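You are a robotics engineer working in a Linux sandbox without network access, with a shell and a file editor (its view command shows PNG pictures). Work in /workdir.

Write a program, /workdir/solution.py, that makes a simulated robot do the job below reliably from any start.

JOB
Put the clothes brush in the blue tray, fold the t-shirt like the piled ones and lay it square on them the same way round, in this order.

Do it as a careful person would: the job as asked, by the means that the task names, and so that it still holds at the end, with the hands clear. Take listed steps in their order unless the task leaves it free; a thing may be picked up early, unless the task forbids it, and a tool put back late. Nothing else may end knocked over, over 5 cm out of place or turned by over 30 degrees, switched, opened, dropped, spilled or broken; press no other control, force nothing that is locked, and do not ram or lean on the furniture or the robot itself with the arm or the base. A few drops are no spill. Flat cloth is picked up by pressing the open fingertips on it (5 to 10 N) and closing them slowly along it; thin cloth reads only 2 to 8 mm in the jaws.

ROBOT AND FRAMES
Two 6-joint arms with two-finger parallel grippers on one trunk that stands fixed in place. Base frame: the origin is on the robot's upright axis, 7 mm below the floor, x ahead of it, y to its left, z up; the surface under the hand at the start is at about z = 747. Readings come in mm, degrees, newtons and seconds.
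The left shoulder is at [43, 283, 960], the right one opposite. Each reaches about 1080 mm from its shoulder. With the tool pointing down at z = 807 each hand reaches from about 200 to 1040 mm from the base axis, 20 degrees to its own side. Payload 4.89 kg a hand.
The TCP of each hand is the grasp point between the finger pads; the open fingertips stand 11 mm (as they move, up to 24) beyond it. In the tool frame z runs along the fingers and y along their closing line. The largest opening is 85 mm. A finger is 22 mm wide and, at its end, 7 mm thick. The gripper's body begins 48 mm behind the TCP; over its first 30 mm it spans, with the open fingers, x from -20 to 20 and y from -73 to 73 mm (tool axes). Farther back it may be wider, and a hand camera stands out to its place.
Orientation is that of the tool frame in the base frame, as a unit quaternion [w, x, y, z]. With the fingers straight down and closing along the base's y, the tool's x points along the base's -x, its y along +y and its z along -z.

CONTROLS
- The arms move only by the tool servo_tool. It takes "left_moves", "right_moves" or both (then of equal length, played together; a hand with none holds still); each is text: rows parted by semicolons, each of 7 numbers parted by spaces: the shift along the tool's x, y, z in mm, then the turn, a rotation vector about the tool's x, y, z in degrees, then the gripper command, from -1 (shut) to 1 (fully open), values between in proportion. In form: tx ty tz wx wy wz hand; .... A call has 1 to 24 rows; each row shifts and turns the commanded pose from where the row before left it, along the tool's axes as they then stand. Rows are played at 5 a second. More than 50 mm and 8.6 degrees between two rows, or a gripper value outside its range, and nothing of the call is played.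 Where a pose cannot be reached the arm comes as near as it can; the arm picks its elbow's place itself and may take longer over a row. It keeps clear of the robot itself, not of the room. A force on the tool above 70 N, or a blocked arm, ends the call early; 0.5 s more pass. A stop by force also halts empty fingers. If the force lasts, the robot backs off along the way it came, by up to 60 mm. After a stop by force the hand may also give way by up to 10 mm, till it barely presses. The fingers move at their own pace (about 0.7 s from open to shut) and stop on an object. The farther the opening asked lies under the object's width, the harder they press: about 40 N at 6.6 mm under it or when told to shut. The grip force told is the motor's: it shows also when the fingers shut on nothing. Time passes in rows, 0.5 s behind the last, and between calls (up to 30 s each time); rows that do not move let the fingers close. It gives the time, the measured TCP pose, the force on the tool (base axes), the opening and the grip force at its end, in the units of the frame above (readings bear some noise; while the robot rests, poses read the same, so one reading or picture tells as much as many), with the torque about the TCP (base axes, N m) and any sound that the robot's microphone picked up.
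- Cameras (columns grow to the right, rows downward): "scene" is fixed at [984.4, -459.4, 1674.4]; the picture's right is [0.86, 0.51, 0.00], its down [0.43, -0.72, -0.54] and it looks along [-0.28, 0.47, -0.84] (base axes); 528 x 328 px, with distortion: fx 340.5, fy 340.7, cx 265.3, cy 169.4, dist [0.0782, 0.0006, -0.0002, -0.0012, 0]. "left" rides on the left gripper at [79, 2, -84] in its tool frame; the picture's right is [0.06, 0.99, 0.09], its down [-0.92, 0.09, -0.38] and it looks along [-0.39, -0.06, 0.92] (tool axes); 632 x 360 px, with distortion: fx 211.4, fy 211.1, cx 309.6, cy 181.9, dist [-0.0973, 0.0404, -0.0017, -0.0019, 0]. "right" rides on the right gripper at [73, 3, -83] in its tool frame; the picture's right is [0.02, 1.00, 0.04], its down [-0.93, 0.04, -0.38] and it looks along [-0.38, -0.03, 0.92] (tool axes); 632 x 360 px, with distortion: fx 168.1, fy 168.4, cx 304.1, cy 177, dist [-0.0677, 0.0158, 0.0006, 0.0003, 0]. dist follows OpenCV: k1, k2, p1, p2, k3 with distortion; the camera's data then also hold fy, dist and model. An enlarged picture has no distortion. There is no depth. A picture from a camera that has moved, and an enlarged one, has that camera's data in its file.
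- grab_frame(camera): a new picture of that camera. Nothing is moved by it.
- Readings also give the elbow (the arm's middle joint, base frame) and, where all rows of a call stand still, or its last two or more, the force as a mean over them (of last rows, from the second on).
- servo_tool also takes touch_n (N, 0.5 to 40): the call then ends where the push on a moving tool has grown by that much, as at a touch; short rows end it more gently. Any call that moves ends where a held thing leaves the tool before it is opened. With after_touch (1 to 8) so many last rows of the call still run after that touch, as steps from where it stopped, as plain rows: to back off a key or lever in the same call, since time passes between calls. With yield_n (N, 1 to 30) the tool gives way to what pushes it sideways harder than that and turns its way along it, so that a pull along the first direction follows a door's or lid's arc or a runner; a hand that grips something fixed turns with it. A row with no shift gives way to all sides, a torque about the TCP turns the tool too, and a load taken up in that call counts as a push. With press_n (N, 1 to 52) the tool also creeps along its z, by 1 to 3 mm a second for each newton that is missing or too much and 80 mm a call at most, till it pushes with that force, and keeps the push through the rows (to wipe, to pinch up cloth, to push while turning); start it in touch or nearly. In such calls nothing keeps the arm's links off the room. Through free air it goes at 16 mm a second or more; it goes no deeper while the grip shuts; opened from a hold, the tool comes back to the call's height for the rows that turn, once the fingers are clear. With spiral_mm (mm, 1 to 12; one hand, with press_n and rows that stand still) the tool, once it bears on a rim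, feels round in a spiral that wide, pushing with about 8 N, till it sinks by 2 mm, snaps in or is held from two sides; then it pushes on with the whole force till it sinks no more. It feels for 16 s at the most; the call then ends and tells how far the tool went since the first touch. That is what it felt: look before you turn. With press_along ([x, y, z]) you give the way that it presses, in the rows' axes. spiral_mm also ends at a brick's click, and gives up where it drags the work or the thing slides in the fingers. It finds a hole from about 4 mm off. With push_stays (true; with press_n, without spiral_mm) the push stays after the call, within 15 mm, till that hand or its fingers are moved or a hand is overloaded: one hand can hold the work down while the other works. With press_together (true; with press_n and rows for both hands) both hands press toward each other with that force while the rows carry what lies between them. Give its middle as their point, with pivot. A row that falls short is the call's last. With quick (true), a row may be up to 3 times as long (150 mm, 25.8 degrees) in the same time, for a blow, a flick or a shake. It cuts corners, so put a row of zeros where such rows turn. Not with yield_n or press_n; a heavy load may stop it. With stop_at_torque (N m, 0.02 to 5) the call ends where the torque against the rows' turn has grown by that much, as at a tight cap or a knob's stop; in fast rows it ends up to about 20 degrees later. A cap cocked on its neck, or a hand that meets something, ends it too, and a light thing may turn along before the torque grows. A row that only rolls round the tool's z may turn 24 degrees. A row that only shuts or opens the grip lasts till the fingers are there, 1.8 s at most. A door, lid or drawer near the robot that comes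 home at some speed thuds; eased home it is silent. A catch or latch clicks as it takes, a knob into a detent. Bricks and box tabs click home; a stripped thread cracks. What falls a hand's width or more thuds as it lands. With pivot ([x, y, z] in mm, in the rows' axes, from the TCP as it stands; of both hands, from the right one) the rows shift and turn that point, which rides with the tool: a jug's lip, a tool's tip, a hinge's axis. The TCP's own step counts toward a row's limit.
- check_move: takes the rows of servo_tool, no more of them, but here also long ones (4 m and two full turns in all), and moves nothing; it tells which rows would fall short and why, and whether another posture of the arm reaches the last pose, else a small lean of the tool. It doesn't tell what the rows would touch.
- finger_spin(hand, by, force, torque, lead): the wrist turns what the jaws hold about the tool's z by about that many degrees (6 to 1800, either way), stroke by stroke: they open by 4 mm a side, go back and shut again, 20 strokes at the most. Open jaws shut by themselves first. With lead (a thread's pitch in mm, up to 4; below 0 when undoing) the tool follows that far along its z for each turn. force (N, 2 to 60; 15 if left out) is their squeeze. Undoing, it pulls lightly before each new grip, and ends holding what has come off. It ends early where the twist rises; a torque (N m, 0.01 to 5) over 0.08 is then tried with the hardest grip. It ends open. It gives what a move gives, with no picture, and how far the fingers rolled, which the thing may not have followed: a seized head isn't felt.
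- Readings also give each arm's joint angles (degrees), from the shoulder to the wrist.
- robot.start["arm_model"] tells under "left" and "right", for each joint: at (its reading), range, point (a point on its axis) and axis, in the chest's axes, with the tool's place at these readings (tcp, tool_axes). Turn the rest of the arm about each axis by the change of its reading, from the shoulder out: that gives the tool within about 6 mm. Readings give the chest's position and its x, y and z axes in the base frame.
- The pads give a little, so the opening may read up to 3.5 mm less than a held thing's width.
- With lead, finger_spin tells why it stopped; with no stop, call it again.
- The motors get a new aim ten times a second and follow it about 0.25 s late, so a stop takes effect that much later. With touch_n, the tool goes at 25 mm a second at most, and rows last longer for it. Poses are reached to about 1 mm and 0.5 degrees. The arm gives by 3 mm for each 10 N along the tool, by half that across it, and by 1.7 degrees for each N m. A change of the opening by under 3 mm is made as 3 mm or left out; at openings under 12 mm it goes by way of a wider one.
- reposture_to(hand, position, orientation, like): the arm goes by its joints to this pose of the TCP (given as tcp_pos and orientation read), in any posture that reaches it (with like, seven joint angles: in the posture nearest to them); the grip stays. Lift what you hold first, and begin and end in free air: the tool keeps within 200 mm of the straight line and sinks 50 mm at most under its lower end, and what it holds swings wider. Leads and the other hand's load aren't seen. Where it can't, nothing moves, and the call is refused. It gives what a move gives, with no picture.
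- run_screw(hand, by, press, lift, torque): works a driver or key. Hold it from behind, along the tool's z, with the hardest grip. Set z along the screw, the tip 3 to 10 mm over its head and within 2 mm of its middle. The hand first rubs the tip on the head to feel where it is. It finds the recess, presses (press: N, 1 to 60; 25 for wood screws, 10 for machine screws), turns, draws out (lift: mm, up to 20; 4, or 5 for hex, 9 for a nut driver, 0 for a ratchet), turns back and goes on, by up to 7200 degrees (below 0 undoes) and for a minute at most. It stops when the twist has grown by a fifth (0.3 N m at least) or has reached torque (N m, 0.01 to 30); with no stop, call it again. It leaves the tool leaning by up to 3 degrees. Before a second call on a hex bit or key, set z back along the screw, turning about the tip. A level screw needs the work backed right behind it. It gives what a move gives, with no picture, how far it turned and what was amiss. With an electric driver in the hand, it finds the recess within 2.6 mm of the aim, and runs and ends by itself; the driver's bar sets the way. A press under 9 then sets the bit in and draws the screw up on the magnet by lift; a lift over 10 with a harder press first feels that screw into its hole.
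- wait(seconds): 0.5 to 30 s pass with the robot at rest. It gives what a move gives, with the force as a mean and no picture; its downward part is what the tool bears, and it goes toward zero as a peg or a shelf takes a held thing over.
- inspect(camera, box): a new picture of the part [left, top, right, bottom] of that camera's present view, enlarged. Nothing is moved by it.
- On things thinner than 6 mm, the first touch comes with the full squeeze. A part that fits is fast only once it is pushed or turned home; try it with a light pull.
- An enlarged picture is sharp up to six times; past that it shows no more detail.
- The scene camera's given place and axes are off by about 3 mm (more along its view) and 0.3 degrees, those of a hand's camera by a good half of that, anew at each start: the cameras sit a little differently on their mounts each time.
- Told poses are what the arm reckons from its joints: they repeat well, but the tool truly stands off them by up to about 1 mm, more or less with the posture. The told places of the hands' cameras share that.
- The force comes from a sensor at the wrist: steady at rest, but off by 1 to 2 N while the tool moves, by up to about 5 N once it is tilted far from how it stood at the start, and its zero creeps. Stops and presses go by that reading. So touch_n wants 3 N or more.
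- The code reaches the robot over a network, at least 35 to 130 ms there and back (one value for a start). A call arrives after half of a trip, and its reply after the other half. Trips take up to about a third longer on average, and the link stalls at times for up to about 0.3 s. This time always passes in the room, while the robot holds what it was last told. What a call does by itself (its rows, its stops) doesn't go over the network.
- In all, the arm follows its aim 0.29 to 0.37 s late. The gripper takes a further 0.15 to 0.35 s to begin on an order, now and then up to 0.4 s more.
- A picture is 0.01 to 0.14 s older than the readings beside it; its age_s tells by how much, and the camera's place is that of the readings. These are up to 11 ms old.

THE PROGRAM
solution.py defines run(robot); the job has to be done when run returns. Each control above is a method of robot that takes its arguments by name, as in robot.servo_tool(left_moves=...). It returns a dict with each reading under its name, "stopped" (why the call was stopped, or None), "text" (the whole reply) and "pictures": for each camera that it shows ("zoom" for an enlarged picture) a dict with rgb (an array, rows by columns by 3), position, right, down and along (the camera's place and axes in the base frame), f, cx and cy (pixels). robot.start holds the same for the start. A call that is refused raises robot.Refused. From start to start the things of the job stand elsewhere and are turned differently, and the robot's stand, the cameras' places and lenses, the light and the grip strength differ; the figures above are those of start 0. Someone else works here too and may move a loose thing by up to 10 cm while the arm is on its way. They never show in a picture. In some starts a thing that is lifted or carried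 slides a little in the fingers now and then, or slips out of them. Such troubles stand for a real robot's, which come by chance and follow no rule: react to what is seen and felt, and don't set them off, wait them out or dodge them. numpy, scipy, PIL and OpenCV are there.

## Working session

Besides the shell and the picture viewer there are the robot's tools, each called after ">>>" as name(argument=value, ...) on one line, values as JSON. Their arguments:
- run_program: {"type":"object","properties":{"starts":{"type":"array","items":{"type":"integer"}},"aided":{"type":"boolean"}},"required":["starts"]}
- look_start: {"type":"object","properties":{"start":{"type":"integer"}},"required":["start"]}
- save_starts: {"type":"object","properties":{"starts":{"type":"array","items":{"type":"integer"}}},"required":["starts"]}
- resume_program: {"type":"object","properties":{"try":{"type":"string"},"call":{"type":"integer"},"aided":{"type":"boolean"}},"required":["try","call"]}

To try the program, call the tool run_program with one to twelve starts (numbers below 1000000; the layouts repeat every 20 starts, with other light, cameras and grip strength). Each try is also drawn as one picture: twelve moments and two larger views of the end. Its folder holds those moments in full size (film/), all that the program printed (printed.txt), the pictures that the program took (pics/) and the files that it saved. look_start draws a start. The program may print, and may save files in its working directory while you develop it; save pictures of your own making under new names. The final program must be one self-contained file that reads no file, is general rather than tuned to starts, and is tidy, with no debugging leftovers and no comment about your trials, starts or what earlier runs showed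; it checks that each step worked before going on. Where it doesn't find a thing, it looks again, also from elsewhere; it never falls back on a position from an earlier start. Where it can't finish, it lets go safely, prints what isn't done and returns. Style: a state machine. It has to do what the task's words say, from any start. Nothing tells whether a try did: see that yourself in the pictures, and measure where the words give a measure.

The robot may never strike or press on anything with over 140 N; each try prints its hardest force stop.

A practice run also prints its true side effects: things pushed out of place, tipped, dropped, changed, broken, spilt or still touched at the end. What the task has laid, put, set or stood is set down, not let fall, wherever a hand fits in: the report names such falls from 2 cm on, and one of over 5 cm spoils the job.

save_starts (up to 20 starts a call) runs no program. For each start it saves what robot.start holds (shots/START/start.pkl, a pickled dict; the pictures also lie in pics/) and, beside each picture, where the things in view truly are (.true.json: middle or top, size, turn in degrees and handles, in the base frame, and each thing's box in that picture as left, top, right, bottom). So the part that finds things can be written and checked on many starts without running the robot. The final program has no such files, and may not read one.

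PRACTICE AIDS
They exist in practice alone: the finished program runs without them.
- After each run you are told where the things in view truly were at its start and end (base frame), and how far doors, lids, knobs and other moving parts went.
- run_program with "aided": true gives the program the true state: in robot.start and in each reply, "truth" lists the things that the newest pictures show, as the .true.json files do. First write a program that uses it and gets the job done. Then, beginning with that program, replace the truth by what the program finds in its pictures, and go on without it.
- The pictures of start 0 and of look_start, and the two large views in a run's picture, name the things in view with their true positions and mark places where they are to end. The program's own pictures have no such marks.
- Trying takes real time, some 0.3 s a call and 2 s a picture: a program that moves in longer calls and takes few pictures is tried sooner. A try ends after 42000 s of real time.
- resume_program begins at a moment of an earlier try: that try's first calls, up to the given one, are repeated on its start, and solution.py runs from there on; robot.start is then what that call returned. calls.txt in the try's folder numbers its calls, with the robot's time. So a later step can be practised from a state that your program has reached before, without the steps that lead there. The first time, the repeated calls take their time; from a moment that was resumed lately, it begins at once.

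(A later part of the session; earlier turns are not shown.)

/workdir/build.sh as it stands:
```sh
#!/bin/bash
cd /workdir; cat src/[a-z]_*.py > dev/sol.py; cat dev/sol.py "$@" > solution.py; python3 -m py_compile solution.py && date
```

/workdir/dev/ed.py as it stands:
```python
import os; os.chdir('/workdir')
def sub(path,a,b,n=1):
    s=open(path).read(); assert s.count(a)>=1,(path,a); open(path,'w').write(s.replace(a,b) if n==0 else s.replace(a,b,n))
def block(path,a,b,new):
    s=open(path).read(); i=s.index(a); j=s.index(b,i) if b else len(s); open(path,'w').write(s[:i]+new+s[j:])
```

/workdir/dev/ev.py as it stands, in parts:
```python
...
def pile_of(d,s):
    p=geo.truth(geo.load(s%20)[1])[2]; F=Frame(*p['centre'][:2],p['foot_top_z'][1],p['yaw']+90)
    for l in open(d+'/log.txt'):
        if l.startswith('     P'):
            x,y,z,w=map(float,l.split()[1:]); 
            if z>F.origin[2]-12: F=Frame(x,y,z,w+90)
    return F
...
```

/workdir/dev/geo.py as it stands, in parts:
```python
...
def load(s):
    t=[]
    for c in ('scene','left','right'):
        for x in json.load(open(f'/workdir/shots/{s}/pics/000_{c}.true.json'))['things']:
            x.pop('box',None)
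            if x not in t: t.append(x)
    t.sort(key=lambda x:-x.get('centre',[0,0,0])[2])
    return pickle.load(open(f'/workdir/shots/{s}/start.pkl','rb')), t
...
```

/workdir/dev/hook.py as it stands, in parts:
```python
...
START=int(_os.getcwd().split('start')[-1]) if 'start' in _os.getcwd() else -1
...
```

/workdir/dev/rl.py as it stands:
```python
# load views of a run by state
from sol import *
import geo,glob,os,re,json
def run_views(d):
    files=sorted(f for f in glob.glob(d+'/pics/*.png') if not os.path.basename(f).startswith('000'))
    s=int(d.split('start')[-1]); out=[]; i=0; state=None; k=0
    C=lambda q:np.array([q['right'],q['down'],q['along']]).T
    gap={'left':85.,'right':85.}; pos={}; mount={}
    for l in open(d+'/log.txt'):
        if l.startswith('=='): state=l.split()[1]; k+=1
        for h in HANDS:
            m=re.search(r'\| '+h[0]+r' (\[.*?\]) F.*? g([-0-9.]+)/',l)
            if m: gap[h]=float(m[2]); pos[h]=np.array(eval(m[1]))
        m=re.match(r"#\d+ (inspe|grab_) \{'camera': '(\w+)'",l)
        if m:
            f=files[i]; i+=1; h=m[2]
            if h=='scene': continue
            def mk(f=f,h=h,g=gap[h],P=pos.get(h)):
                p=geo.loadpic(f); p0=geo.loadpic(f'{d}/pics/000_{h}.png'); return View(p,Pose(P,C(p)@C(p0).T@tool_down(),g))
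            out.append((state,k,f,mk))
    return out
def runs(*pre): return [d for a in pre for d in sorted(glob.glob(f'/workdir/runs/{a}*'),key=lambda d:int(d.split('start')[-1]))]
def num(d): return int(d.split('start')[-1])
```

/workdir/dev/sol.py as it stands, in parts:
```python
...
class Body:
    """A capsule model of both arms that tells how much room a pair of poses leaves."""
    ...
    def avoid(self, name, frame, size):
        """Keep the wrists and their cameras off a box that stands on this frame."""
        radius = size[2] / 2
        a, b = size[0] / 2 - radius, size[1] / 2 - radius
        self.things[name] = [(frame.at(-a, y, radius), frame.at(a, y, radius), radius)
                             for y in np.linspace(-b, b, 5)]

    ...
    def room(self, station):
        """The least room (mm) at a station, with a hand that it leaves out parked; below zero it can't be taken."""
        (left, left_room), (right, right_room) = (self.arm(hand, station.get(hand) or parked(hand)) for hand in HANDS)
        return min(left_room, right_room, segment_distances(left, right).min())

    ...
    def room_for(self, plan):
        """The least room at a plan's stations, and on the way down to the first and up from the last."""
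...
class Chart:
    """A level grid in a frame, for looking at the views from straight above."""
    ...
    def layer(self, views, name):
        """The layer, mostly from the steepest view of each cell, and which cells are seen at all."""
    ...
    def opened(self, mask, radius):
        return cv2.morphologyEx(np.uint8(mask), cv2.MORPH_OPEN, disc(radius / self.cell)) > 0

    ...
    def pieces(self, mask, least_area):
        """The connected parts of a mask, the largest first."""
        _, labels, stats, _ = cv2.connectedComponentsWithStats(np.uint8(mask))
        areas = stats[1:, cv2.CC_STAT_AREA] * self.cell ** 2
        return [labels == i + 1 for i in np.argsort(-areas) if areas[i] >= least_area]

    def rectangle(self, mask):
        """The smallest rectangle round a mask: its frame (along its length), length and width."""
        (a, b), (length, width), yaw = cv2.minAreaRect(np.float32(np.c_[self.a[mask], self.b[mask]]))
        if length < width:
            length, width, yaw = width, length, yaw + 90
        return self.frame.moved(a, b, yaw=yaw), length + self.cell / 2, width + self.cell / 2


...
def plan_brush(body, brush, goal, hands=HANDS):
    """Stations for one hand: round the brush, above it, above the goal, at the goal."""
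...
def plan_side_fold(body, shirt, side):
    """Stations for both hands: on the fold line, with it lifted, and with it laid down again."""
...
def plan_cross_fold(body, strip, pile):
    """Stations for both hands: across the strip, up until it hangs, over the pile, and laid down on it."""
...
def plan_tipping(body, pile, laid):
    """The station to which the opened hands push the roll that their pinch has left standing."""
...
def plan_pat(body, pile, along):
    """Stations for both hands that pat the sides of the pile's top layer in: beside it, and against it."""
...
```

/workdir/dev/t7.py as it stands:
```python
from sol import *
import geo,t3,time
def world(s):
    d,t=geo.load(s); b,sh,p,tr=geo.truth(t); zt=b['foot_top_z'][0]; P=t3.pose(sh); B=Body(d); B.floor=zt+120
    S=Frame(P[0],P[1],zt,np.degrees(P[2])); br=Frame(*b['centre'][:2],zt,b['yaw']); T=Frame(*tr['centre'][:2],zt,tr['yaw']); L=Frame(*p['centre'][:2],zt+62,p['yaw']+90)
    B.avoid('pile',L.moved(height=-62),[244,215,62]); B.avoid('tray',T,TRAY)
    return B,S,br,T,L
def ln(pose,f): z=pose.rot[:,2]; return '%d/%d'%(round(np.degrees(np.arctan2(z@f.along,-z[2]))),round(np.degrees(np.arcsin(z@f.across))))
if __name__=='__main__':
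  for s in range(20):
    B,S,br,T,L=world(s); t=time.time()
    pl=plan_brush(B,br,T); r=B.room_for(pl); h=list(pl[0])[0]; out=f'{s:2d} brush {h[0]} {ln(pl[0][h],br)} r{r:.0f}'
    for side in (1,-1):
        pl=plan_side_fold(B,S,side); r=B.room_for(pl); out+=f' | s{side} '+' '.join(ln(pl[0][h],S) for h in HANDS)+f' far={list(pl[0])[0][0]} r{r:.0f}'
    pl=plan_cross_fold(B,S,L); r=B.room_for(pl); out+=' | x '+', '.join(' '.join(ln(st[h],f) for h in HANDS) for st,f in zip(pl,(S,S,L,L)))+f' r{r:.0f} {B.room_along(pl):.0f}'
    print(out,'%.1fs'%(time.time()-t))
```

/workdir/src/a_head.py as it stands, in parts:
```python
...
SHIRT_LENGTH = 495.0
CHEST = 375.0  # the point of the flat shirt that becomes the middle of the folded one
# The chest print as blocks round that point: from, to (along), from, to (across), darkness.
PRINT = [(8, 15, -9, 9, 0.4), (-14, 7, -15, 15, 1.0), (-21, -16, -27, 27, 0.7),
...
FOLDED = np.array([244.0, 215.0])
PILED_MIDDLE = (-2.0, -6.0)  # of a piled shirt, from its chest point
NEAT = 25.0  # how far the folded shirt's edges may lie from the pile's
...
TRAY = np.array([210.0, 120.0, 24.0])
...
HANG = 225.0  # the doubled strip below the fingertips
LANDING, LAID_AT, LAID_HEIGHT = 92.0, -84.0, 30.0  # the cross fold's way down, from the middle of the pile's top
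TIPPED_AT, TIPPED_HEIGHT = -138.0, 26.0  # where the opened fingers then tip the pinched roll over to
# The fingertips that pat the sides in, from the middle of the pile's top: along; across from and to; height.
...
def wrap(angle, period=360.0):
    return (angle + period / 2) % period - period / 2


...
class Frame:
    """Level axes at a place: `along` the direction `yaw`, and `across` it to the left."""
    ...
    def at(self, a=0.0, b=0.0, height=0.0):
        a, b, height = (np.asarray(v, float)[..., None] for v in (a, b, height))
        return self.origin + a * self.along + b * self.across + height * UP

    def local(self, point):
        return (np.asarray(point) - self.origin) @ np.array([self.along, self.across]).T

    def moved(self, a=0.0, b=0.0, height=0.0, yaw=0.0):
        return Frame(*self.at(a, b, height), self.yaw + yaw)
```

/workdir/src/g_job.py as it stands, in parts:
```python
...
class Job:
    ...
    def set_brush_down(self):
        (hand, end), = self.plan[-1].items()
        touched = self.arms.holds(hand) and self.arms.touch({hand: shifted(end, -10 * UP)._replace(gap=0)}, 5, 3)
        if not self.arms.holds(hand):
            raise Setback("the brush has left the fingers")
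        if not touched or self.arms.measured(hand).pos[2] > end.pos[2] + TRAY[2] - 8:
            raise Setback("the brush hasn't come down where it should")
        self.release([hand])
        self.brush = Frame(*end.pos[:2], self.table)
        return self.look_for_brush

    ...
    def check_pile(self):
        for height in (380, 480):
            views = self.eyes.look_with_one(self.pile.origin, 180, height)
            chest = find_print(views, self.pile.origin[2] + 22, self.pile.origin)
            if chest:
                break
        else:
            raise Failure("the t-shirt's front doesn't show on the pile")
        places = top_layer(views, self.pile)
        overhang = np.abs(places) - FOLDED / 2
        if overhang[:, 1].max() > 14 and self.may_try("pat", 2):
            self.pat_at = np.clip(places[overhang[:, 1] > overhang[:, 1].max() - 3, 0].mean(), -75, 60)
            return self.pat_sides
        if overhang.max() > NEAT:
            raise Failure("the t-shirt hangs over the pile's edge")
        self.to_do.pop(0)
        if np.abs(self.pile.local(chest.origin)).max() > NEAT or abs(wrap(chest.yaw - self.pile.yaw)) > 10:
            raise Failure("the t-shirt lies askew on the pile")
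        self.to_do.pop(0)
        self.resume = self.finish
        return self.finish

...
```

View /workdir/dev/sheet.png

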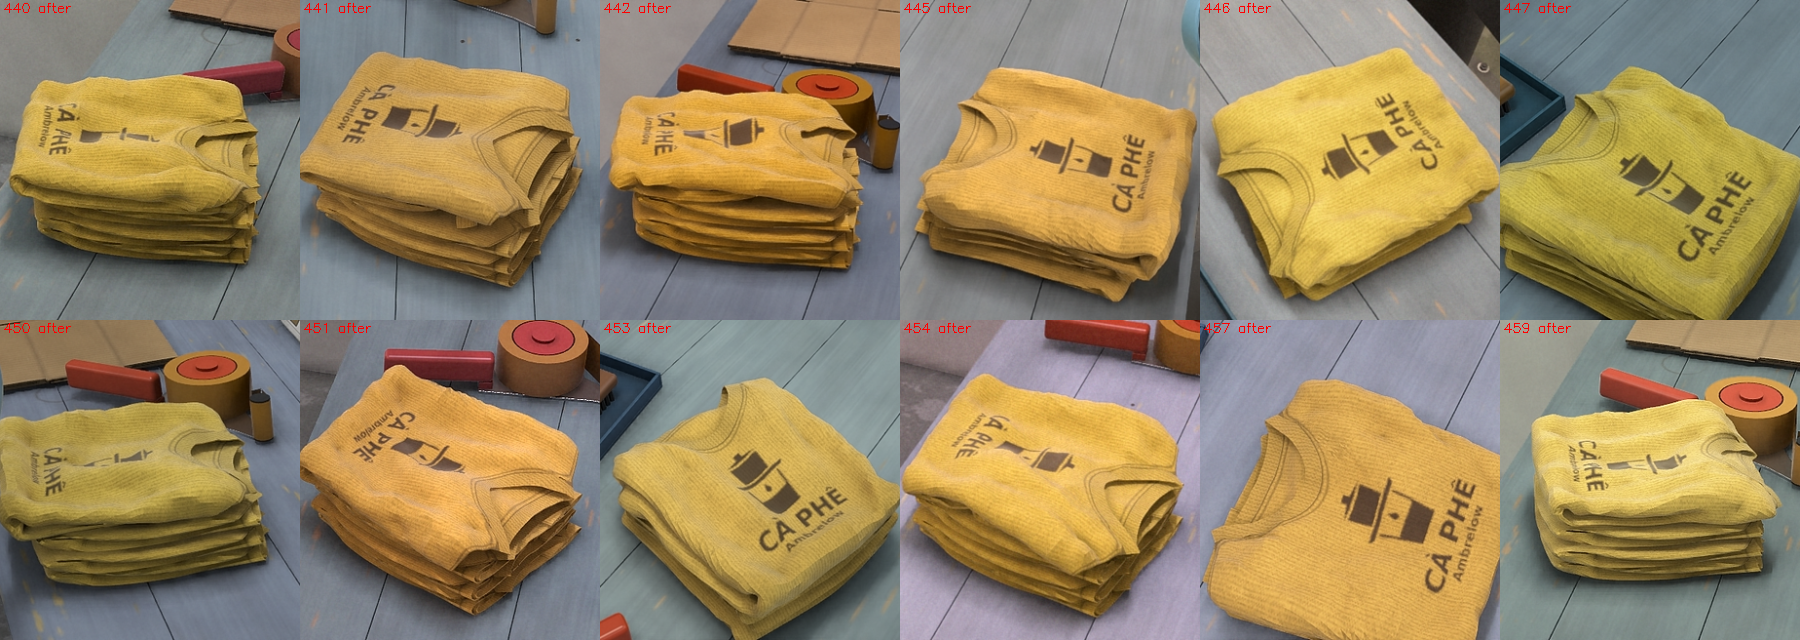

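```bash
cd /workdir/dev; python3 - <<'EOF'
from ed import *
sub('src/a_head.py',"92.0, -84.0, 30.0","102.0, -85.0, 30.0")
sub('src/a_head.py',"-138.0, 26.0","-138.0, 32.0")
sub('src/a_head.py',"""CHEST = 375.0  # the point of the flat shirt that becomes the middle of the folded one
# The chest print as blocks round that point: from, to (along), from, to (across), darkness.""","""# The print as blocks round the middle of the chest: from, to (along), from, to (across), darkness.""")
sub('src/a_head.py',"PILED_MIDDLE = (-2.0, -6.0)  # of a piled shirt, from its chest point","PILED_MIDDLE, LAID_MIDDLE = (-2.0, -6.0), (-12.0, 0.0)  # of a piled and of a newly folded shirt, from the chest")
sub('src/g_job.py',"if np.abs(self.pile.local(chest.origin)).max() > NEAT or","if np.abs(self.pile.local(chest.at(*LAID_MIDDLE))).max() > NEAT or")
sub('src/g_job.py',"end.pos[2] + TRAY[2] - 8","end.pos[2] + TRAY[2] - 5")
EOF
cd ..; grep -n CHEST src/*; ./build.sh dev/hook.py dev/full.py; cd dev; cat > t16.py <<'EOF'
from t7 import *
import sys
from multiprocessing import Pool
np.set_printoptions(precision=0,suppress=True,linewidth=200)
W=[world(s) for s in range(20)]
def vec(f,per=360,c=0): return [*f.origin[:2],wrap(f.yaw-c,per)+c]
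X=np.array([vec(S.moved(250))+vec(br,180)+vec(T,180,90)+vec(L) for B,S,br,T,L in W])
def make(x):
    B=Body(geo.load(0)[0]); zt=740; B.floor=zt+120
    S=Frame(x[0],x[1],zt,x[2]).moved(-250); br=Frame(x[3],x[4],zt,x[5]); T=Frame(x[6],x[7],zt,x[8]); L=Frame(x[9],x[10],zt+62,x[11])
    B.avoid('pile',L.moved(height=-62),[244,215,67]); B.avoid('tray',T,TRAY); return B,S,br,T,L
def one(x):
    B,S,br,T,L=make(x); r=[]
    a=B.room_for(plan_brush(B,br,T))
    if a<45: a=min(B.room_for(plan_brush(B,br,S.moved(200))),B.room_for(plan_brush(B,S.moved(200),T)))
    r.append(a)
    for side in (-1,1): r.append(B.room_for(plan_side_fold(B,S,side)))
    pl=plan_cross_fold(B,S,L); r+=[B.room(pl[0]),B.room(pl[-1]),B.room_for(pl),B.room(plan_tipping(B,L,pl[-1])),B.room_for(plan_pat(B,L,50))]
    return np.array(r)
if __name__=='__main__':
    print(X.min(0),X.max(0),X.std(0),sep='\n')
    Y=np.random.default_rng(1).multivariate_normal(X.mean(0),np.cov(X.T),120)
    with Pool(2) as p: R=np.array(p.map(one,Y)); R0=np.array(p.map(one,X))
    print('brush sideR sideL pinch laid cross tip pat'); print('layouts min',R0.min(0)); print('<40',(R<40).sum(0)); print('<20',(R<20).sum(0))
    for y,r in zip(Y,R):
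        if np.delete(r,6).min()<35: print(y[:3],y[9:],r)
EOF
time python3 t16.py
```

```text
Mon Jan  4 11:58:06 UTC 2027
[ 477. -217.   -7.  291. -445.  -31.  632.  177.   71.  345.  246.  -25.]
[ 722.   41.    7.  637. -206.   22.  901.  501.  112.  624.  437.   36.]
[67. 56.  4. 94. 59. 16. 69. 65. 12. 70. 55. 16.]
brush sideR sideL pinch laid cross tip pat
layouts min [51. 57. 56. 55. 56. 55. 32. 56.]
<40 [0 0 1 2 2 4 4 2]
<20 [0 0 0 0 0 1 2 1]
[786. -90.   2.] [638. 330.  55.] [ 67.  55.  25.  55.  61.  12.  62. -28.]
[416.  47.   2.] [310. 447. -12.] [49. 77. 57. 37. 30. 25.  9. 57.]
[459.  18.   2.] [321. 414. -23.] [59. 87. 80. 37. 35. 28. 13. 55.]
[703. -88.  -1.] [613. 395.  32.] [62. 58. 56. 55. 61. 33. 60. 28.]
real	0m22.720s
user	0m39.436s
sys	0m0.139s
```

```bash
cd /workdir/dev; cat ev.py | head -30; cat > sq.py <<'EOF'
# squareness of the last top view of each run
from rl import *
from ev import pile_of
import sys
def measure(v,F,h):
    ch=Chart(Frame(*F.origin[:2],F.origin[2]+h,F.yaw),(-180,180),(-170,170),1); y=ch.layer([v],'yellow')[0]
    m=ndimage.binary_fill_holes(ch.pieces(ch.opened(y>.8,3),0)[0])
    fr,l,w=ch.rectangle(m); a,b=ch.a,ch.b
    rows=[i for i in range(m.shape[0]) if m[i].sum()>150]
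    L=np.array([b[i][m[i]].max() for i in rows]); R=np.array([b[i][m[i]].min() for i in rows])
    return 'rect %3.0fx%3.0f fill %.2f mid (%3.0f %3.0f) yaw %2.0f | a %d..%d | L med %d max %d | R med %d max %d'%(l,w,m.sum()/l/w,*F.local(fr.origin),wrap(fr.yaw-F.yaw,90),a[m].min(),a[m].max(),np.median(L),L.max(),-np.median(R),-R.min())
for d in runs(*sys.argv[1:]):
    s=num(d); F=pile_of(d,s); V=run_views(d)
    if s%4==0: print(s,'pile ',measure([v for v in V if v[0]=='examine_pile'][-1][3](),F,-8))
    c=[v for v in V if v[0]=='check_pile']
    if c: print(s,'shirt',measure(c[-1][3](),F,18))
EOF
python3 sq.py 022 021
```

```text
import sys,glob,re,ast,os,cv2,numpy as np
sys.path.insert(0,'/workdir/dev')
import geo
from sol import Frame
def truths(d):
    out=[]
    for l in open(d+'/log.txt'):
        if l.startswith('     T'): out.append(ast.literal_eval(re.sub(r'([a-z_]+):',r'"\1":',re.sub(r'lies_open: [0-9.]+,','',l[7:]))))
    return out
def pile_of(d,s):
    p=geo.truth(geo.load(s%20)[1])[2]; F=Frame(*p['centre'][:2],p['foot_top_z'][1],p['yaw']+90)
    for l in open(d+'/log.txt'):
        if l.startswith('     P'):
            x,y,z,w=map(float,l.split()[1:]); 
            if z>F.origin[2]-12: F=Frame(x,y,z,w+90)
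    return F
if __name__=='__main__':
  tiles=[]
  for d in [d for a in sys.argv[1:] for d in sorted(glob.glob(f'/workdir/runs/{a}*'),key=lambda d:int(d.split('start')[-1]))]:
    s=int(d.split('start')[-1]); F=pile_of(d,s); T=truths(d)
    L=lambda q:'(%d %d %d)'%(*F.local(q).round(),q[2]-F.origin[2])
    if T: t=T[-1]; print(s,'cor',*map(L,t['corners']),'hem',*map(L,t['own_corners'][:2]),'slv',*map(L,t['own_corners'][2:]),'neck',L(t['neck']),'top',round(t['top_z']-F.origin[2]))
    pics=[geo.loadpic(f) for f in sorted(glob.glob(d+'/pics/*.png'))[-5:]]
    top=min(pics[::-1],key=lambda p:np.linalg.norm(F.local(p['position']))//60)
    A,B=np.meshgrid(np.arange(165,-165,-1.),np.arange(150,-150,-1.),indexing='ij')
    u,v=geo.project(top,F.at(A,B,14)); im=cv2.remap(top['rgb'],u.astype('f4'),v.astype('f4'),1)
    for m,c in ((0,(0,0,255)),(25,(255,0,0))): cv2.rectangle(im,(150-108-m,165-122-m),(150+108+m,165+122+m),c,1)
    cv2.putText(im,os.path.basename(d),(3,12),0,.45,(255,255,255),1)
    z=pics[-1]['rgb']; h,w=z.shape[:2]; z=z[int(h*.08):int(h*.98),max(0,w//2-int(h*.5)):w//2+int(h*.5)]
    tiles.append(np.hstack([im,cv2.resize(z,(360,330),interpolation=cv2.INTER_AREA)]))
440 pile  rect 230x206 fill 0.92 mid ( -2  -1) yaw  0 | a -117..112 | L med 98 max 102 | R med 101 max 103
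440 shirt rect 245x228 fill 0.89 mid (-17  -7) yaw -1 | a -139..106 | L med 100 max 106 | R med 113 max 121
441 shirt rect 244x216 fill 0.91 mid (-10   1) yaw  0 | a -131..112 | L med 101 max 108 | R med 103 max 107
442 shirt rect 249x208 fill 0.92 mid (-22   6) yaw  1 | a -146..103 | L med 103 max 110 | R med 95 max 98
445 shirt rect 255x229 fill 0.88 mid (-10  -4) yaw  3 | a -141..119 | L med 107 max 113 | R med 106 max 115
446 shirt rect 241x218 fill 0.90 mid (  0   2) yaw  2 | a -121..122 | L med 103 max 112 | R med 101 max 104
447 shirt rect 247x215 fill 0.87 mid ( -3  -4) yaw -1 | a -126..122 | L med 93 max 101 | R med 101 max 113
450 shirt rect 250x218 fill 0.91 mid (-15   5) yaw  0 | a -140..110 | L med 111 max 114 | R med 98 max 104
451 shirt rect 260x231 fill 0.87 mid (-20  -1) yaw  0 | a -150..110 | L med 104 max 115 | R med 109 max 115
453 shirt rect 240x210 fill 0.89 mid ( -5   2) yaw  0 | a -125..115 | L med 98 max 107 | R med 100 max 103
454 shirt rect 255x236 fill 0.84 mid (-12  -9) yaw  7 | a -146..112 | L med 102 max 117 | R med 112 max 119
457 shirt rect 242x228 fill 0.87 mid (-12   3) yaw  0 | a -133..109 | L med 110 max 117 | R med 99 max 110
459 shirt rect 232x220 fill 0.87 mid (  2   8) yaw  0 | a -114..118 | L med 100 max 118 | R med 96 max 102
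421 shirt rect 245x230 fill 0.88 mid (-10   2) yaw  2 | a -132..114 | L med 110 max 118 | R med 105 max 112
423 shirt rect 238x216 fill 0.89 mid (-11   3) yaw  2 | a -133..108 | L med 104 max 113 | R med 98 max 102
428 pile  rect 232x208 fill 0.92 mid ( -2  -2) yaw  1 | a -118..114 | L med 99 max 103 | R med 103 max 105
428 shirt rect 236x214 fill 0.90 mid ( -8   4) yaw  2 | a -125..112 | L med 103 max 113 | R med 99 max 102
429 shirt rect 239x212 fill 0.92 mid (-14   0) yaw  2 | a -135..107 | L med 100 max 108 | R med 101 max 105
430 shirt rect 241x216 fill 0.89 mid (-20   3) yaw  0 | a -140..101 | L med 99 max 111 | R med 102 max 105
431 shirt rect 244x244 fill 0.84 mid ( -5 -11) yaw  2 | a -127..118 | L med 108 max 112 | R med 110 max 131
433 shirt rect 240x217 fill 0.87 mid ( -7   4) yaw -1 | a -127..114 | L med 101 max 111 | R med 100 max 106
435 shirt rect 242x218 fill 0.86 mid ( -2   4) yaw -1 | a -124..117 | L med 100 max 111 | R med 100 max 107
437 shirt rect 252x230 fill 0.88 mid ( -6  -4) yaw  0 | a -132..119 | L med 106 max 111 | R med 111 max 118
438 shirt rect 241x232 fill 0.87 mid (-10   1) yaw -1 | a -132..111 | L med 113 max 116 | R med 106 max 115
```

```bash
cd /workdir; cat > dev/var.py <<'EOF'
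_V={463:(93,94),464:(90,94),468:(93,91),469:(93,94),472:(90,94),475:(93,91),476:(93,94),478:(93,91),465:(90,94),470:(93,94),471:(93,91),474:(93,94)}[START]
HEM_PINCH,SHOULDER_PINCH=(25.0,_V[0]),(445.0,_V[1])
EOF
./build.sh dev/hook.py dev/full.py dev/var.py
```

```text
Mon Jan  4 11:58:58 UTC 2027
```

>>> run_program(starts=[463,464,465,468,469,470,471,472,474,475,476,478], aided=true)

```text
start 463: the program ran to its end; ended at 236 s after 148 calls; force stops 0; side effects: none; picture: runs/023_start463/film.png
truly, at the start (base frame, mm): clothes brush middle [592.0, -329.0, 759.0], turned 4.0 degrees; blue tray top [745.0, 353.0, 745.0], turned -80.0 degrees; yellow t-shirt middle [635.0, -106.0, 744.0], its own corners (two of the hem, then the upper outer ends) [[357.0, 38.0, 743.0], [401.0, -322.0, 744.0], [739.0, -219.0, 772.0], [732.0, 174.0, 743.0]], the middle of its top edge [858.0, -86.0, 743.0], 98% lying open; folded yellow t-shirt middle [501.0, 292.0, 793.0], turned -71.0 degrees; folded yellow t-shirt middle [507.0, 293.0, 772.0], turned -70.0 degrees; folded yellow t-shirt middle [511.0, 300.0, 751.0], turned -72.0 degrees; blue tray middle [745.0, 353.0, 753.0], turned -80.0 degrees
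truly, at the end (base frame, mm): clothes brush middle [745.0, 357.0, 764.0], turned -79.0 degrees; blue tray top [745.0, 353.0, 745.0], turned -80.0 degrees; yellow t-shirt middle [480.0, 283.0, 817.0], its own corners (two of the hem, then the upper outer ends) [[565.0, 374.0, 808.0], [601.0, 287.0, 809.0], [527.0, 329.0, 808.0], [540.0, 262.0, 817.0]], the middle of its top edge [586.0, 332.0, 806.0], 28% lying open; red tape gun middle [495.0, 601.0, 770.0], turned 27.0 degrees
truly, parts that move: brown carton back wall turns from 90 (shut) to 0 (open) degrees: 178 at the start, 178 to 178 on the way, 178 at the end; brown carton back bottom flap turns from 90 (shut) to 0 (open) degrees: 0 at the start, 0 to 0 on the way, 0 at the end
carry_brush: the tray is no longer where I aimed
Stopped: the t-shirt lies askew on the pile. Not done: lay it square on the pile.
real 2085

start 464: the program ran to its end; ended at 186 s after 115 calls; force stops 1, the hardest at 93 N; side effects: none; picture: runs/023_start464/film.png
truly, at the start (base frame, mm): clothes brush middle [508.0, -327.0, 762.0], turned 164.0 degrees; blue tray top [699.0, 394.0, 749.0], turned -73.0 degrees; yellow t-shirt middle [550.0, -46.0, 748.0], its own corners (two of the hem, then the upper outer ends) [[394.0, 40.0, 769.0], [285.0, -221.0, 747.0], [670.0, -322.0, 747.0], [681.0, 227.0, 747.0]], the middle of its top edge [773.0, -49.0, 746.0], 100% lying open; blue tray middle [699.0, 394.0, 757.0], turned -73.0 degrees; folded yellow t-shirt middle [426.0, 337.0, 797.0], turned -87.0 degrees; folded yellow t-shirt middle [432.0, 335.0, 776.0], turned -86.0 degrees; folded yellow t-shirt middle [437.0, 340.0, 755.0], turned -88.0 degrees
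truly, at the end (base frame, mm): clothes brush middle [699.0, 388.0, 767.0], turned 107.0 degrees; blue tray top [699.0, 394.0, 749.0], turned -73.0 degrees; yellow t-shirt middle [417.0, 339.0, 821.0], its own corners (two of the hem, then the upper outer ends) [[513.0, 391.0, 809.0], [519.0, 308.0, 812.0], [482.0, 381.0, 826.0], [475.0, 287.0, 829.0]], the middle of its top edge [537.0, 346.0, 809.0], 26% lying open
truly, parts that move: brown carton back bottom flap turns from 90 (shut) to 0 (open) degrees: 0 at the start, 0 to 0 on the way, 0 at the end
real 2045

start 465: the program ran to its end; ended at 178 s after 165 calls; force stops 0; side effects: none; picture: runs/023_start465/film.png
truly, at the start (base frame, mm): clothes brush middle [475.0, -207.0, 767.0], turned 19.0 degrees; blue tray top [632.0, 501.0, 754.0], turned -77.0 degrees; yellow t-shirt middle [518.0, 45.0, 752.0], its own corners (two of the hem, then the upper outer ends) [[245.0, 201.0, 751.0], [281.0, -162.0, 752.0], [679.0, -208.0, 751.0], [625.0, 324.0, 757.0]], the middle of its top edge [692.0, 52.0, 771.0], 99% lying open; blue tray middle [632.0, 501.0, 761.0], turned -77.0 degrees; folded yellow t-shirt middle [345.0, 429.0, 801.0], turned -89.0 degrees; folded yellow t-shirt middle [348.0, 420.0, 780.0], turned -88.0 degrees; folded yellow t-shirt middle [353.0, 425.0, 760.0], turned -90.0 degrees
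truly, at the end (base frame, mm): clothes brush middle [634.0, 495.0, 772.0], turned -78.0 degrees; blue tray top [632.0, 501.0, 754.0], turned -77.0 degrees; yellow t-shirt middle [325.0, 426.0, 824.0], its own corners (two of the hem, then the upper outer ends) [[426.0, 467.0, 817.0], [427.0, 386.0, 817.0], [383.0, 471.0, 821.0], [371.0, 361.0, 827.0]], the middle of its top edge [453.0, 430.0, 813.0], 28% lying open; folded yellow t-shirt middle [345.0, 429.0, 801.0], turned -89.0 degrees; folded yellow t-shirt middle [348.0, 420.0, 780.0], turned -88.0 degrees; folded yellow t-shirt middle [353.0, 425.0, 760.0], turned -90.0 degrees; blue tray middle [632.0, 501.0, 761.0], turned -77.0 degrees; red tape gun middle [410.0, 815.0, 778.0], turned 31.0 degrees
lay_strip: an arm fell short of its pose
check_pile: the arms have no free way there
check_pile: the arms have no free way there
check_pile: the arms have no free way there
check_pile: the arms have no free way there
check_pile: the arms have no free way there
check_pile: the arms have no free way there
check_pile: the arms have no free way there
check_pile: the arms have no free way there
Stopped: too many steps went wrong. Not done: fold the t-shirt, lay it square on the pile.
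real 2171
The hands may not be clear: the arms have no free way there

start 468: the program ran to its end; ended at 179 s after 116 calls; force stops 0; side effects: none; picture: runs/023_start468/film.png
truly, at the start (base frame, mm): clothes brush middle [407.0, -338.0, 754.0], turned 4.0 degrees; blue tray top [725.0, 383.0, 741.0], turned -100.0 degrees; yellow t-shirt middle [569.0, -64.0, 740.0], its own corners (two of the hem, then the upper outer ends) [[307.0, 100.0, 738.0], [322.0, -261.0, 739.0], [598.0, -174.0, 746.0], [691.0, 207.0, 739.0]], the middle of its top edge [795.0, -65.0, 738.0], 97% lying open; folded yellow t-shirt middle [488.0, 343.0, 789.0], turned -76.0 degrees; folded yellow t-shirt middle [494.0, 343.0, 768.0], turned -75.0 degrees; folded yellow t-shirt middle [499.0, 351.0, 747.0], turned -78.0 degrees; blue tray middle [725.0, 383.0, 749.0], turned -100.0 degrees
truly, at the end (base frame, mm): clothes brush middle [724.0, 384.0, 759.0], turned 80.0 degrees; blue tray top [725.0, 383.0, 741.0], turned -100.0 degrees; yellow t-shirt middle [474.0, 334.0, 815.0], its own corners (two of the hem, then the upper outer ends) [[579.0, 387.0, 806.0], [592.0, 310.0, 808.0], [480.0, 316.0, 821.0], [507.0, 348.0, 817.0]], the middle of its top edge [593.0, 372.0, 801.0], 26% lying open; red tape gun middle [463.0, 709.0, 766.0], turned -33.0 degrees
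truly, parts that move: brown carton right top flap turns from 90 (shut) to 0 (open) degrees: -0 at the start, -0 to -0 on the way, -0 at the end; brown carton back top flap turns from 90 (shut) to 0 (open) degrees: 0 at the start, 0 to 0 on the way, 0 at the end; brown carton back wall turns from 90 (shut) to 0 (open) degrees: 178 at the start, 178 to 178 on the way, 178 at the end; brown carton back bottom flap turns from 90 (shut) to 0 (open) degrees: 0 at the start, 0 to 0 on the way, 0 at the end
real 2067

start 469: the program ran to its end; ended at 197 s after 116 calls; force stops 0; side effects: none; picture: runs/023_start469/film.png
truly, at the start (base frame, mm): clothes brush middle [344.0, -238.0, 759.0], turned 12.0 degrees; blue tray top [687.0, 416.0, 745.0], turned -107.0 degrees; yellow t-shirt middle [495.0, -16.0, 744.0], its own corners (two of the hem, then the upper outer ends) [[237.0, 171.0, 743.0], [237.0, -191.0, 743.0], [624.0, -283.0, 743.0], [567.0, 84.0, 756.0]], the middle of its top edge [718.0, -8.0, 743.0], 98% lying open; blue tray middle [687.0, 416.0, 753.0], turned -107.0 degrees; folded yellow t-shirt middle [410.0, 437.0, 793.0], turned -69.0 degrees; folded yellow t-shirt middle [416.0, 432.0, 772.0], turned -68.0 degrees; folded yellow t-shirt middle [419.0, 441.0, 751.0], turned -71.0 degrees
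truly, at the end (base frame, mm): clothes brush middle [683.0, 409.0, 764.0], turned -107.0 degrees; blue tray top [687.0, 416.0, 745.0], turned -107.0 degrees; yellow t-shirt middle [390.0, 423.0, 817.0], its own corners (two of the hem, then the upper outer ends) [[473.0, 494.0, 809.0], [511.0, 421.0, 810.0], [433.0, 468.0, 818.0], [450.0, 391.0, 820.0]], the middle of its top edge [504.0, 478.0, 805.0], 28% lying open; red tape gun middle [404.0, 694.0, 770.0], turned -22.0 degrees
truly, parts that move: brown carton back top flap turns from 90 (shut) to 0 (open) degrees: 0 at the start, 0 to 0 on the way, 0 at the end; brown carton back bottom flap turns from 90 (shut) to 0 (open) degrees: 0 at the start, 0 to 0 on the way, 0 at the end
real 2185

start 470: the program ran to its end; ended at 185 s after 108 calls; force stops 0; side effects: none; picture: runs/023_start470/film.png
truly, at the start (base frame, mm): clothes brush middle [428.0, -295.0, 756.0], turned -27.0 degrees; blue tray top [668.0, 399.0, 743.0], turned -90.0 degrees; yellow t-shirt middle [508.0, -15.0, 742.0], its own corners (two of the hem, then the upper outer ends) [[241.0, 154.0, 740.0], [258.0, -210.0, 741.0], [641.0, -236.0, 756.0], [625.0, 262.0, 741.0]], the middle of its top edge [729.0, -10.0, 740.0], 100% lying open; blue tray middle [668.0, 399.0, 751.0], turned -90.0 degrees; folded yellow t-shirt middle [360.0, 420.0, 791.0], turned -94.0 degrees; folded yellow t-shirt middle [362.0, 409.0, 770.0], turned -93.0 degrees; folded yellow t-shirt middle [368.0, 412.0, 749.0], turned -96.0 degrees; red tape gun middle [459.0, 720.0, 768.0], turned -42.0 degrees
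truly, at the end (base frame, mm): clothes brush middle [667.0, 401.0, 761.0], turned 90.0 degrees; blue tray top [668.0, 399.0, 743.0], turned -90.0 degrees; yellow t-shirt middle [340.0, 418.0, 814.0], its own corners (two of the hem, then the upper outer ends) [[450.0, 457.0, 808.0], [436.0, 372.0, 810.0], [397.0, 456.0, 813.0], [389.0, 361.0, 816.0]], the middle of its top edge [469.0, 413.0, 803.0], 27% lying open; red tape gun middle [459.0, 720.0, 768.0], turned -42.0 degrees
truly, parts that move: brown carton right top flap turns from 90 (shut) to 0 (open) degrees: -0 at the start, -0 to -0 on the way, -0 at the end; brown carton right wall turns from 90 (shut) to 0 (open) degrees: 2 at the start, 2 to 2 on the way, 2 at the end; brown carton right bottom flap turns from 90 (shut) to 0 (open) degrees: -0 at the start, -0 to -0 on the way, -0 at the end; brown carton back top flap turns from 90 (shut) to 0 (open) degrees: 0 at the start, 0 to 0 on the way, 0 at the end; brown carton back wall turns from 90 (shut) to 0 (open) degrees: 178 at the start, 178 to 178 on the way, 178 at the end; brown carton back bottom flap turns from 90 (shut) to 0 (open) degrees: 0 at the start, 0 to 0 on the way, 0 at the end
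real 2314

start 471: the program ran to its end; ended at 186 s after 116 calls; force stops 0; side effects: none; picture: runs/023_start471/film.png
truly, at the start (base frame, mm): clothes brush middle [367.0, -206.0, 754.0], turned -9.0 degrees; blue tray top [692.0, 428.0, 741.0], turned -95.0 degrees; yellow t-shirt middle [529.0, 21.0, 739.0], its own corners (two of the hem, then the upper outer ends) [[269.0, 203.0, 738.0], [408.0, -15.0, 751.0], [650.0, -257.0, 739.0], [656.0, 291.0, 739.0]], the middle of its top edge [750.0, 16.0, 738.0], 100% lying open; folded yellow t-shirt middle [421.0, 418.0, 789.0], turned -115.0 degrees; folded yellow t-shirt middle [420.0, 412.0, 768.0], turned -114.0 degrees; blue tray middle [692.0, 428.0, 749.0], turned -95.0 degrees; folded yellow t-shirt middle [428.0, 417.0, 747.0], turned -117.0 degrees
truly, at the end (base frame, mm): clothes brush middle [692.0, 431.0, 759.0], turned 85.0 degrees; blue tray top [692.0, 428.0, 741.0], turned -95.0 degrees; yellow t-shirt middle [402.0, 425.0, 814.0], its own corners (two of the hem, then the upper outer ends) [[508.0, 415.0, 802.0], [485.0, 363.0, 809.0], [474.0, 439.0, 811.0], [415.0, 353.0, 830.0]], the middle of its top edge [509.0, 365.0, 801.0], 26% lying open; red tape gun middle [448.0, 707.0, 766.0], turned 11.0 degrees
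real 2070

start 472: the program ran to its end; ended at 185 s after 106 calls; force stops 0; side effects: none; picture: runs/023_start472/film.png
truly, at the start (base frame, mm): clothes brush middle [534.0, -315.0, 754.0], turned 0.0 degrees; blue tray top [759.0, 350.0, 741.0], turned -68.0 degrees; yellow t-shirt middle [638.0, -72.0, 739.0], its own corners (two of the hem, then the upper outer ends) [[362.0, 85.0, 738.0], [397.0, -278.0, 739.0], [790.0, -333.0, 739.0], [738.0, 213.0, 739.0]], the middle of its top edge [861.0, -51.0, 738.0], 100% lying open; folded yellow t-shirt middle [486.0, 350.0, 788.0], turned -54.0 degrees; folded yellow t-shirt middle [493.0, 345.0, 767.0], turned -53.0 degrees; folded yellow t-shirt middle [494.0, 354.0, 747.0], turned -56.0 degrees; blue tray middle [759.0, 350.0, 748.0], turned -68.0 degrees
truly, at the end (base frame, mm): clothes brush middle [761.0, 348.0, 759.0], turned -68.0 degrees; blue tray top [759.0, 350.0, 741.0], turned -68.0 degrees; yellow t-shirt middle [474.0, 336.0, 812.0], its own corners (two of the hem, then the upper outer ends) [[521.0, 443.0, 805.0], [562.0, 359.0, 824.0], [495.0, 386.0, 806.0], [552.0, 347.0, 814.0]], the middle of its top edge [575.0, 398.0, 805.0], 28% lying open
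real 2300

start 474: the program ran to its end; ended at 173 s after 107 calls; force stops 0; side effects: none; picture: runs/023_start474/film.png
truly, at the start (base frame, mm): clothes brush middle [380.0, -300.0, 748.0], turned 4.0 degrees; blue tray top [725.0, 375.0, 735.0], turned -73.0 degrees; yellow t-shirt middle [579.0, -59.0, 732.0], its own corners (two of the hem, then the upper outer ends) [[322.0, 127.0, 732.0], [316.0, -237.0, 733.0], [701.0, -336.0, 733.0], [711.0, 213.0, 733.0]], the middle of its top edge [803.0, -63.0, 732.0], 100% lying open; folded yellow t-shirt middle [481.0, 343.0, 782.0], turned -99.0 degrees; folded yellow t-shirt middle [482.0, 330.0, 761.0], turned -98.0 degrees; folded yellow t-shirt middle [488.0, 333.0, 740.0], turned -101.0 degrees; blue tray middle [725.0, 375.0, 742.0], turned -73.0 degrees
truly, at the end (base frame, mm): clothes brush middle [725.0, 378.0, 753.0], turned 107.0 degrees; blue tray top [725.0, 375.0, 735.0], turned -73.0 degrees; yellow t-shirt middle [464.0, 344.0, 806.0], its own corners (two of the hem, then the upper outer ends) [[567.0, 358.0, 801.0], [561.0, 290.0, 797.0], [527.0, 370.0, 802.0], [506.0, 290.0, 806.0]], the middle of its top edge [592.0, 333.0, 794.0], 28% lying open
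truly, parts that move: brown carton back wall turns from 90 (shut) to 0 (open) degrees: 178 at the start, 178 to 178 on the way, 178 at the end
real 2153

start 475: the program ran to its end; ended at 187 s after 116 calls; force stops 0; side effects: none; picture: runs/023_start475/film.png
truly, at the start (base frame, mm): clothes brush middle [492.0, -333.0, 758.0], turned -19.0 degrees; blue tray top [841.0, 328.0, 744.0], turned -96.0 degrees; yellow t-shirt middle [632.0, -71.0, 743.0], its own corners (two of the hem, then the upper outer ends) [[539.0, 49.0, 757.0], [350.0, -219.0, 743.0], [725.0, -356.0, 743.0], [786.0, 189.0, 742.0]], the middle of its top edge [852.0, -94.0, 742.0], 100% lying open; folded yellow t-shirt middle [566.0, 385.0, 792.0], turned -95.0 degrees; folded yellow t-shirt middle [572.0, 380.0, 771.0], turned -94.0 degrees; folded yellow t-shirt middle [575.0, 384.0, 750.0], turned -96.0 degrees; blue tray middle [841.0, 328.0, 752.0], turned -96.0 degrees
truly, at the end (base frame, mm): clothes brush middle [839.0, 330.0, 763.0], turned 83.0 degrees; blue tray top [841.0, 328.0, 744.0], turned -96.0 degrees; yellow t-shirt middle [556.0, 386.0, 815.0], its own corners (two of the hem, then the upper outer ends) [[661.0, 425.0, 805.0], [658.0, 332.0, 810.0], [609.0, 434.0, 812.0], [599.0, 313.0, 818.0]], the middle of its top edge [682.0, 376.0, 803.0], 26% lying open
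truly, parts that move: brown carton right top flap turns from 90 (shut) to 0 (open) degrees: -0 at the start, -0 to -0 on the way, -0 at the end; brown carton right wall turns from 90 (shut) to 0 (open) degrees: 2 at the start, 2 to 2 on the way, 2 at the end; brown carton right bottom flap turns from 90 (shut) to 0 (open) degrees: -0 at the start, -0 to -0 on the way, -0 at the end; brown carton back wall turns from 90 (shut) to 0 (open) degrees: 178 at the start, 178 to 178 on the way, 178 at the end; brown carton back top flap turns from 90 (shut) to 0 (open) degrees: 0 at the start, 0 to 0 on the way, 0 at the end; brown carton back bottom flap turns from 90 (shut) to 0 (open) degrees: 0 at the start, 0 to 0 on the way, 0 at the end
real 2161

start 476: the program ran to its end; ended at 188 s after 118 calls; force stops 0; side effects: none; picture: runs/023_start476/film.png
truly, at the start (base frame, mm): clothes brush middle [361.0, -255.0, 762.0], turned -16.0 degrees; blue tray top [748.0, 367.0, 749.0], turned -103.0 degrees; yellow t-shirt middle [559.0, -33.0, 747.0], its own corners (two of the hem, then the upper outer ends) [[303.0, 156.0, 746.0], [441.0, -123.0, 773.0], [670.0, -313.0, 747.0], [694.0, 235.0, 747.0]], the middle of its top edge [778.0, -44.0, 746.0], 99% lying open; folded yellow t-shirt middle [492.0, 413.0, 797.0], turned -86.0 degrees; folded yellow t-shirt middle [498.0, 412.0, 776.0], turned -85.0 degrees; folded yellow t-shirt middle [504.0, 417.0, 755.0], turned -87.0 degrees; blue tray middle [748.0, 367.0, 757.0], turned -103.0 degrees
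truly, at the end (base frame, mm): clothes brush middle [750.0, 369.0, 767.0], turned -103.0 degrees; blue tray top [748.0, 367.0, 749.0], turned -103.0 degrees; yellow t-shirt middle [483.0, 406.0, 821.0], its own corners (two of the hem, then the upper outer ends) [[575.0, 475.0, 817.0], [587.0, 358.0, 815.0], [546.0, 454.0, 815.0], [532.0, 349.0, 831.0]], the middle of its top edge [602.0, 397.0, 809.0], 25% lying open; red tape gun middle [451.0, 685.0, 774.0], turned 34.0 degrees
truly, parts that move: brown carton right top flap turns from 90 (shut) to 0 (open) degrees: -0 at the start, -0 to -0 on the way, -0 at the end; brown carton back wall turns from 90 (shut) to 0 (open) degrees: 178 at the start, 178 to 178 on the way, 178 at the end; brown carton back bottom flap turns from 90 (shut) to 0 (open) degrees: 0 at the start, 0 to 0 on the way, 0 at the end
Stopped: the t-shirt lies askew on the pile. Not done: lay it square on the pile.
real 2100

start 478: the program ran to its end; ended at 163 s after 106 calls; force stops 0; side effects: none; picture: runs/023_start478/film.png
truly, at the start (base frame, mm): clothes brush middle [429.0, -445.0, 762.0], turned 6.0 degrees; blue tray top [773.0, 177.0, 749.0], turned -93.0 degrees; yellow t-shirt middle [559.0, -218.0, 747.0], its own corners (two of the hem, then the upper outer ends) [[322.0, -7.0, 746.0], [280.0, -369.0, 748.0], [653.0, -506.0, 747.0], [716.0, 40.0, 747.0]], the middle of its top edge [781.0, -244.0, 746.0], 100% lying open; folded yellow t-shirt middle [543.0, 246.0, 797.0], turned -87.0 degrees; folded yellow t-shirt middle [550.0, 245.0, 776.0], turned -86.0 degrees; folded yellow t-shirt middle [555.0, 251.0, 755.0], turned -89.0 degrees; blue tray middle [773.0, 177.0, 757.0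], turned -93.0 degrees
truly, at the end (base frame, mm): clothes brush middle [769.0, 174.0, 767.0], turned -93.0 degrees; blue tray top [773.0, 177.0, 749.0], turned -93.0 degrees; yellow t-shirt middle [523.0, 241.0, 822.0], its own corners (two of the hem, then the upper outer ends) [[621.0, 294.0, 811.0], [629.0, 201.0, 812.0], [586.0, 284.0, 821.0], [577.0, 191.0, 832.0]], the middle of its top edge [640.0, 260.0, 809.0], 26% lying open
truly, parts that move: brown carton right top flap turns from 90 (shut) to 0 (open) degrees: -0 at the start, -0 to -0 on the way, -0 at the end; brown carton right wall turns from 90 (shut) to 0 (open) degrees: 2 at the start, 2 to 2 on the way, 2 at the end; brown carton back top flap turns from 90 (shut) to 0 (open) degrees: 0 at the start, 0 to 0 on the way, 0 at the end; brown carton back wall turns from 90 (shut) to 0 (open) degrees: 178 at the start, 178 to 178 on the way, 178 at the end; brown carton back bottom flap turns from 90 (shut) to 0 (open) degrees: 0 at the start, 0 to 0 on the way, 0 at the end
real 2035
```

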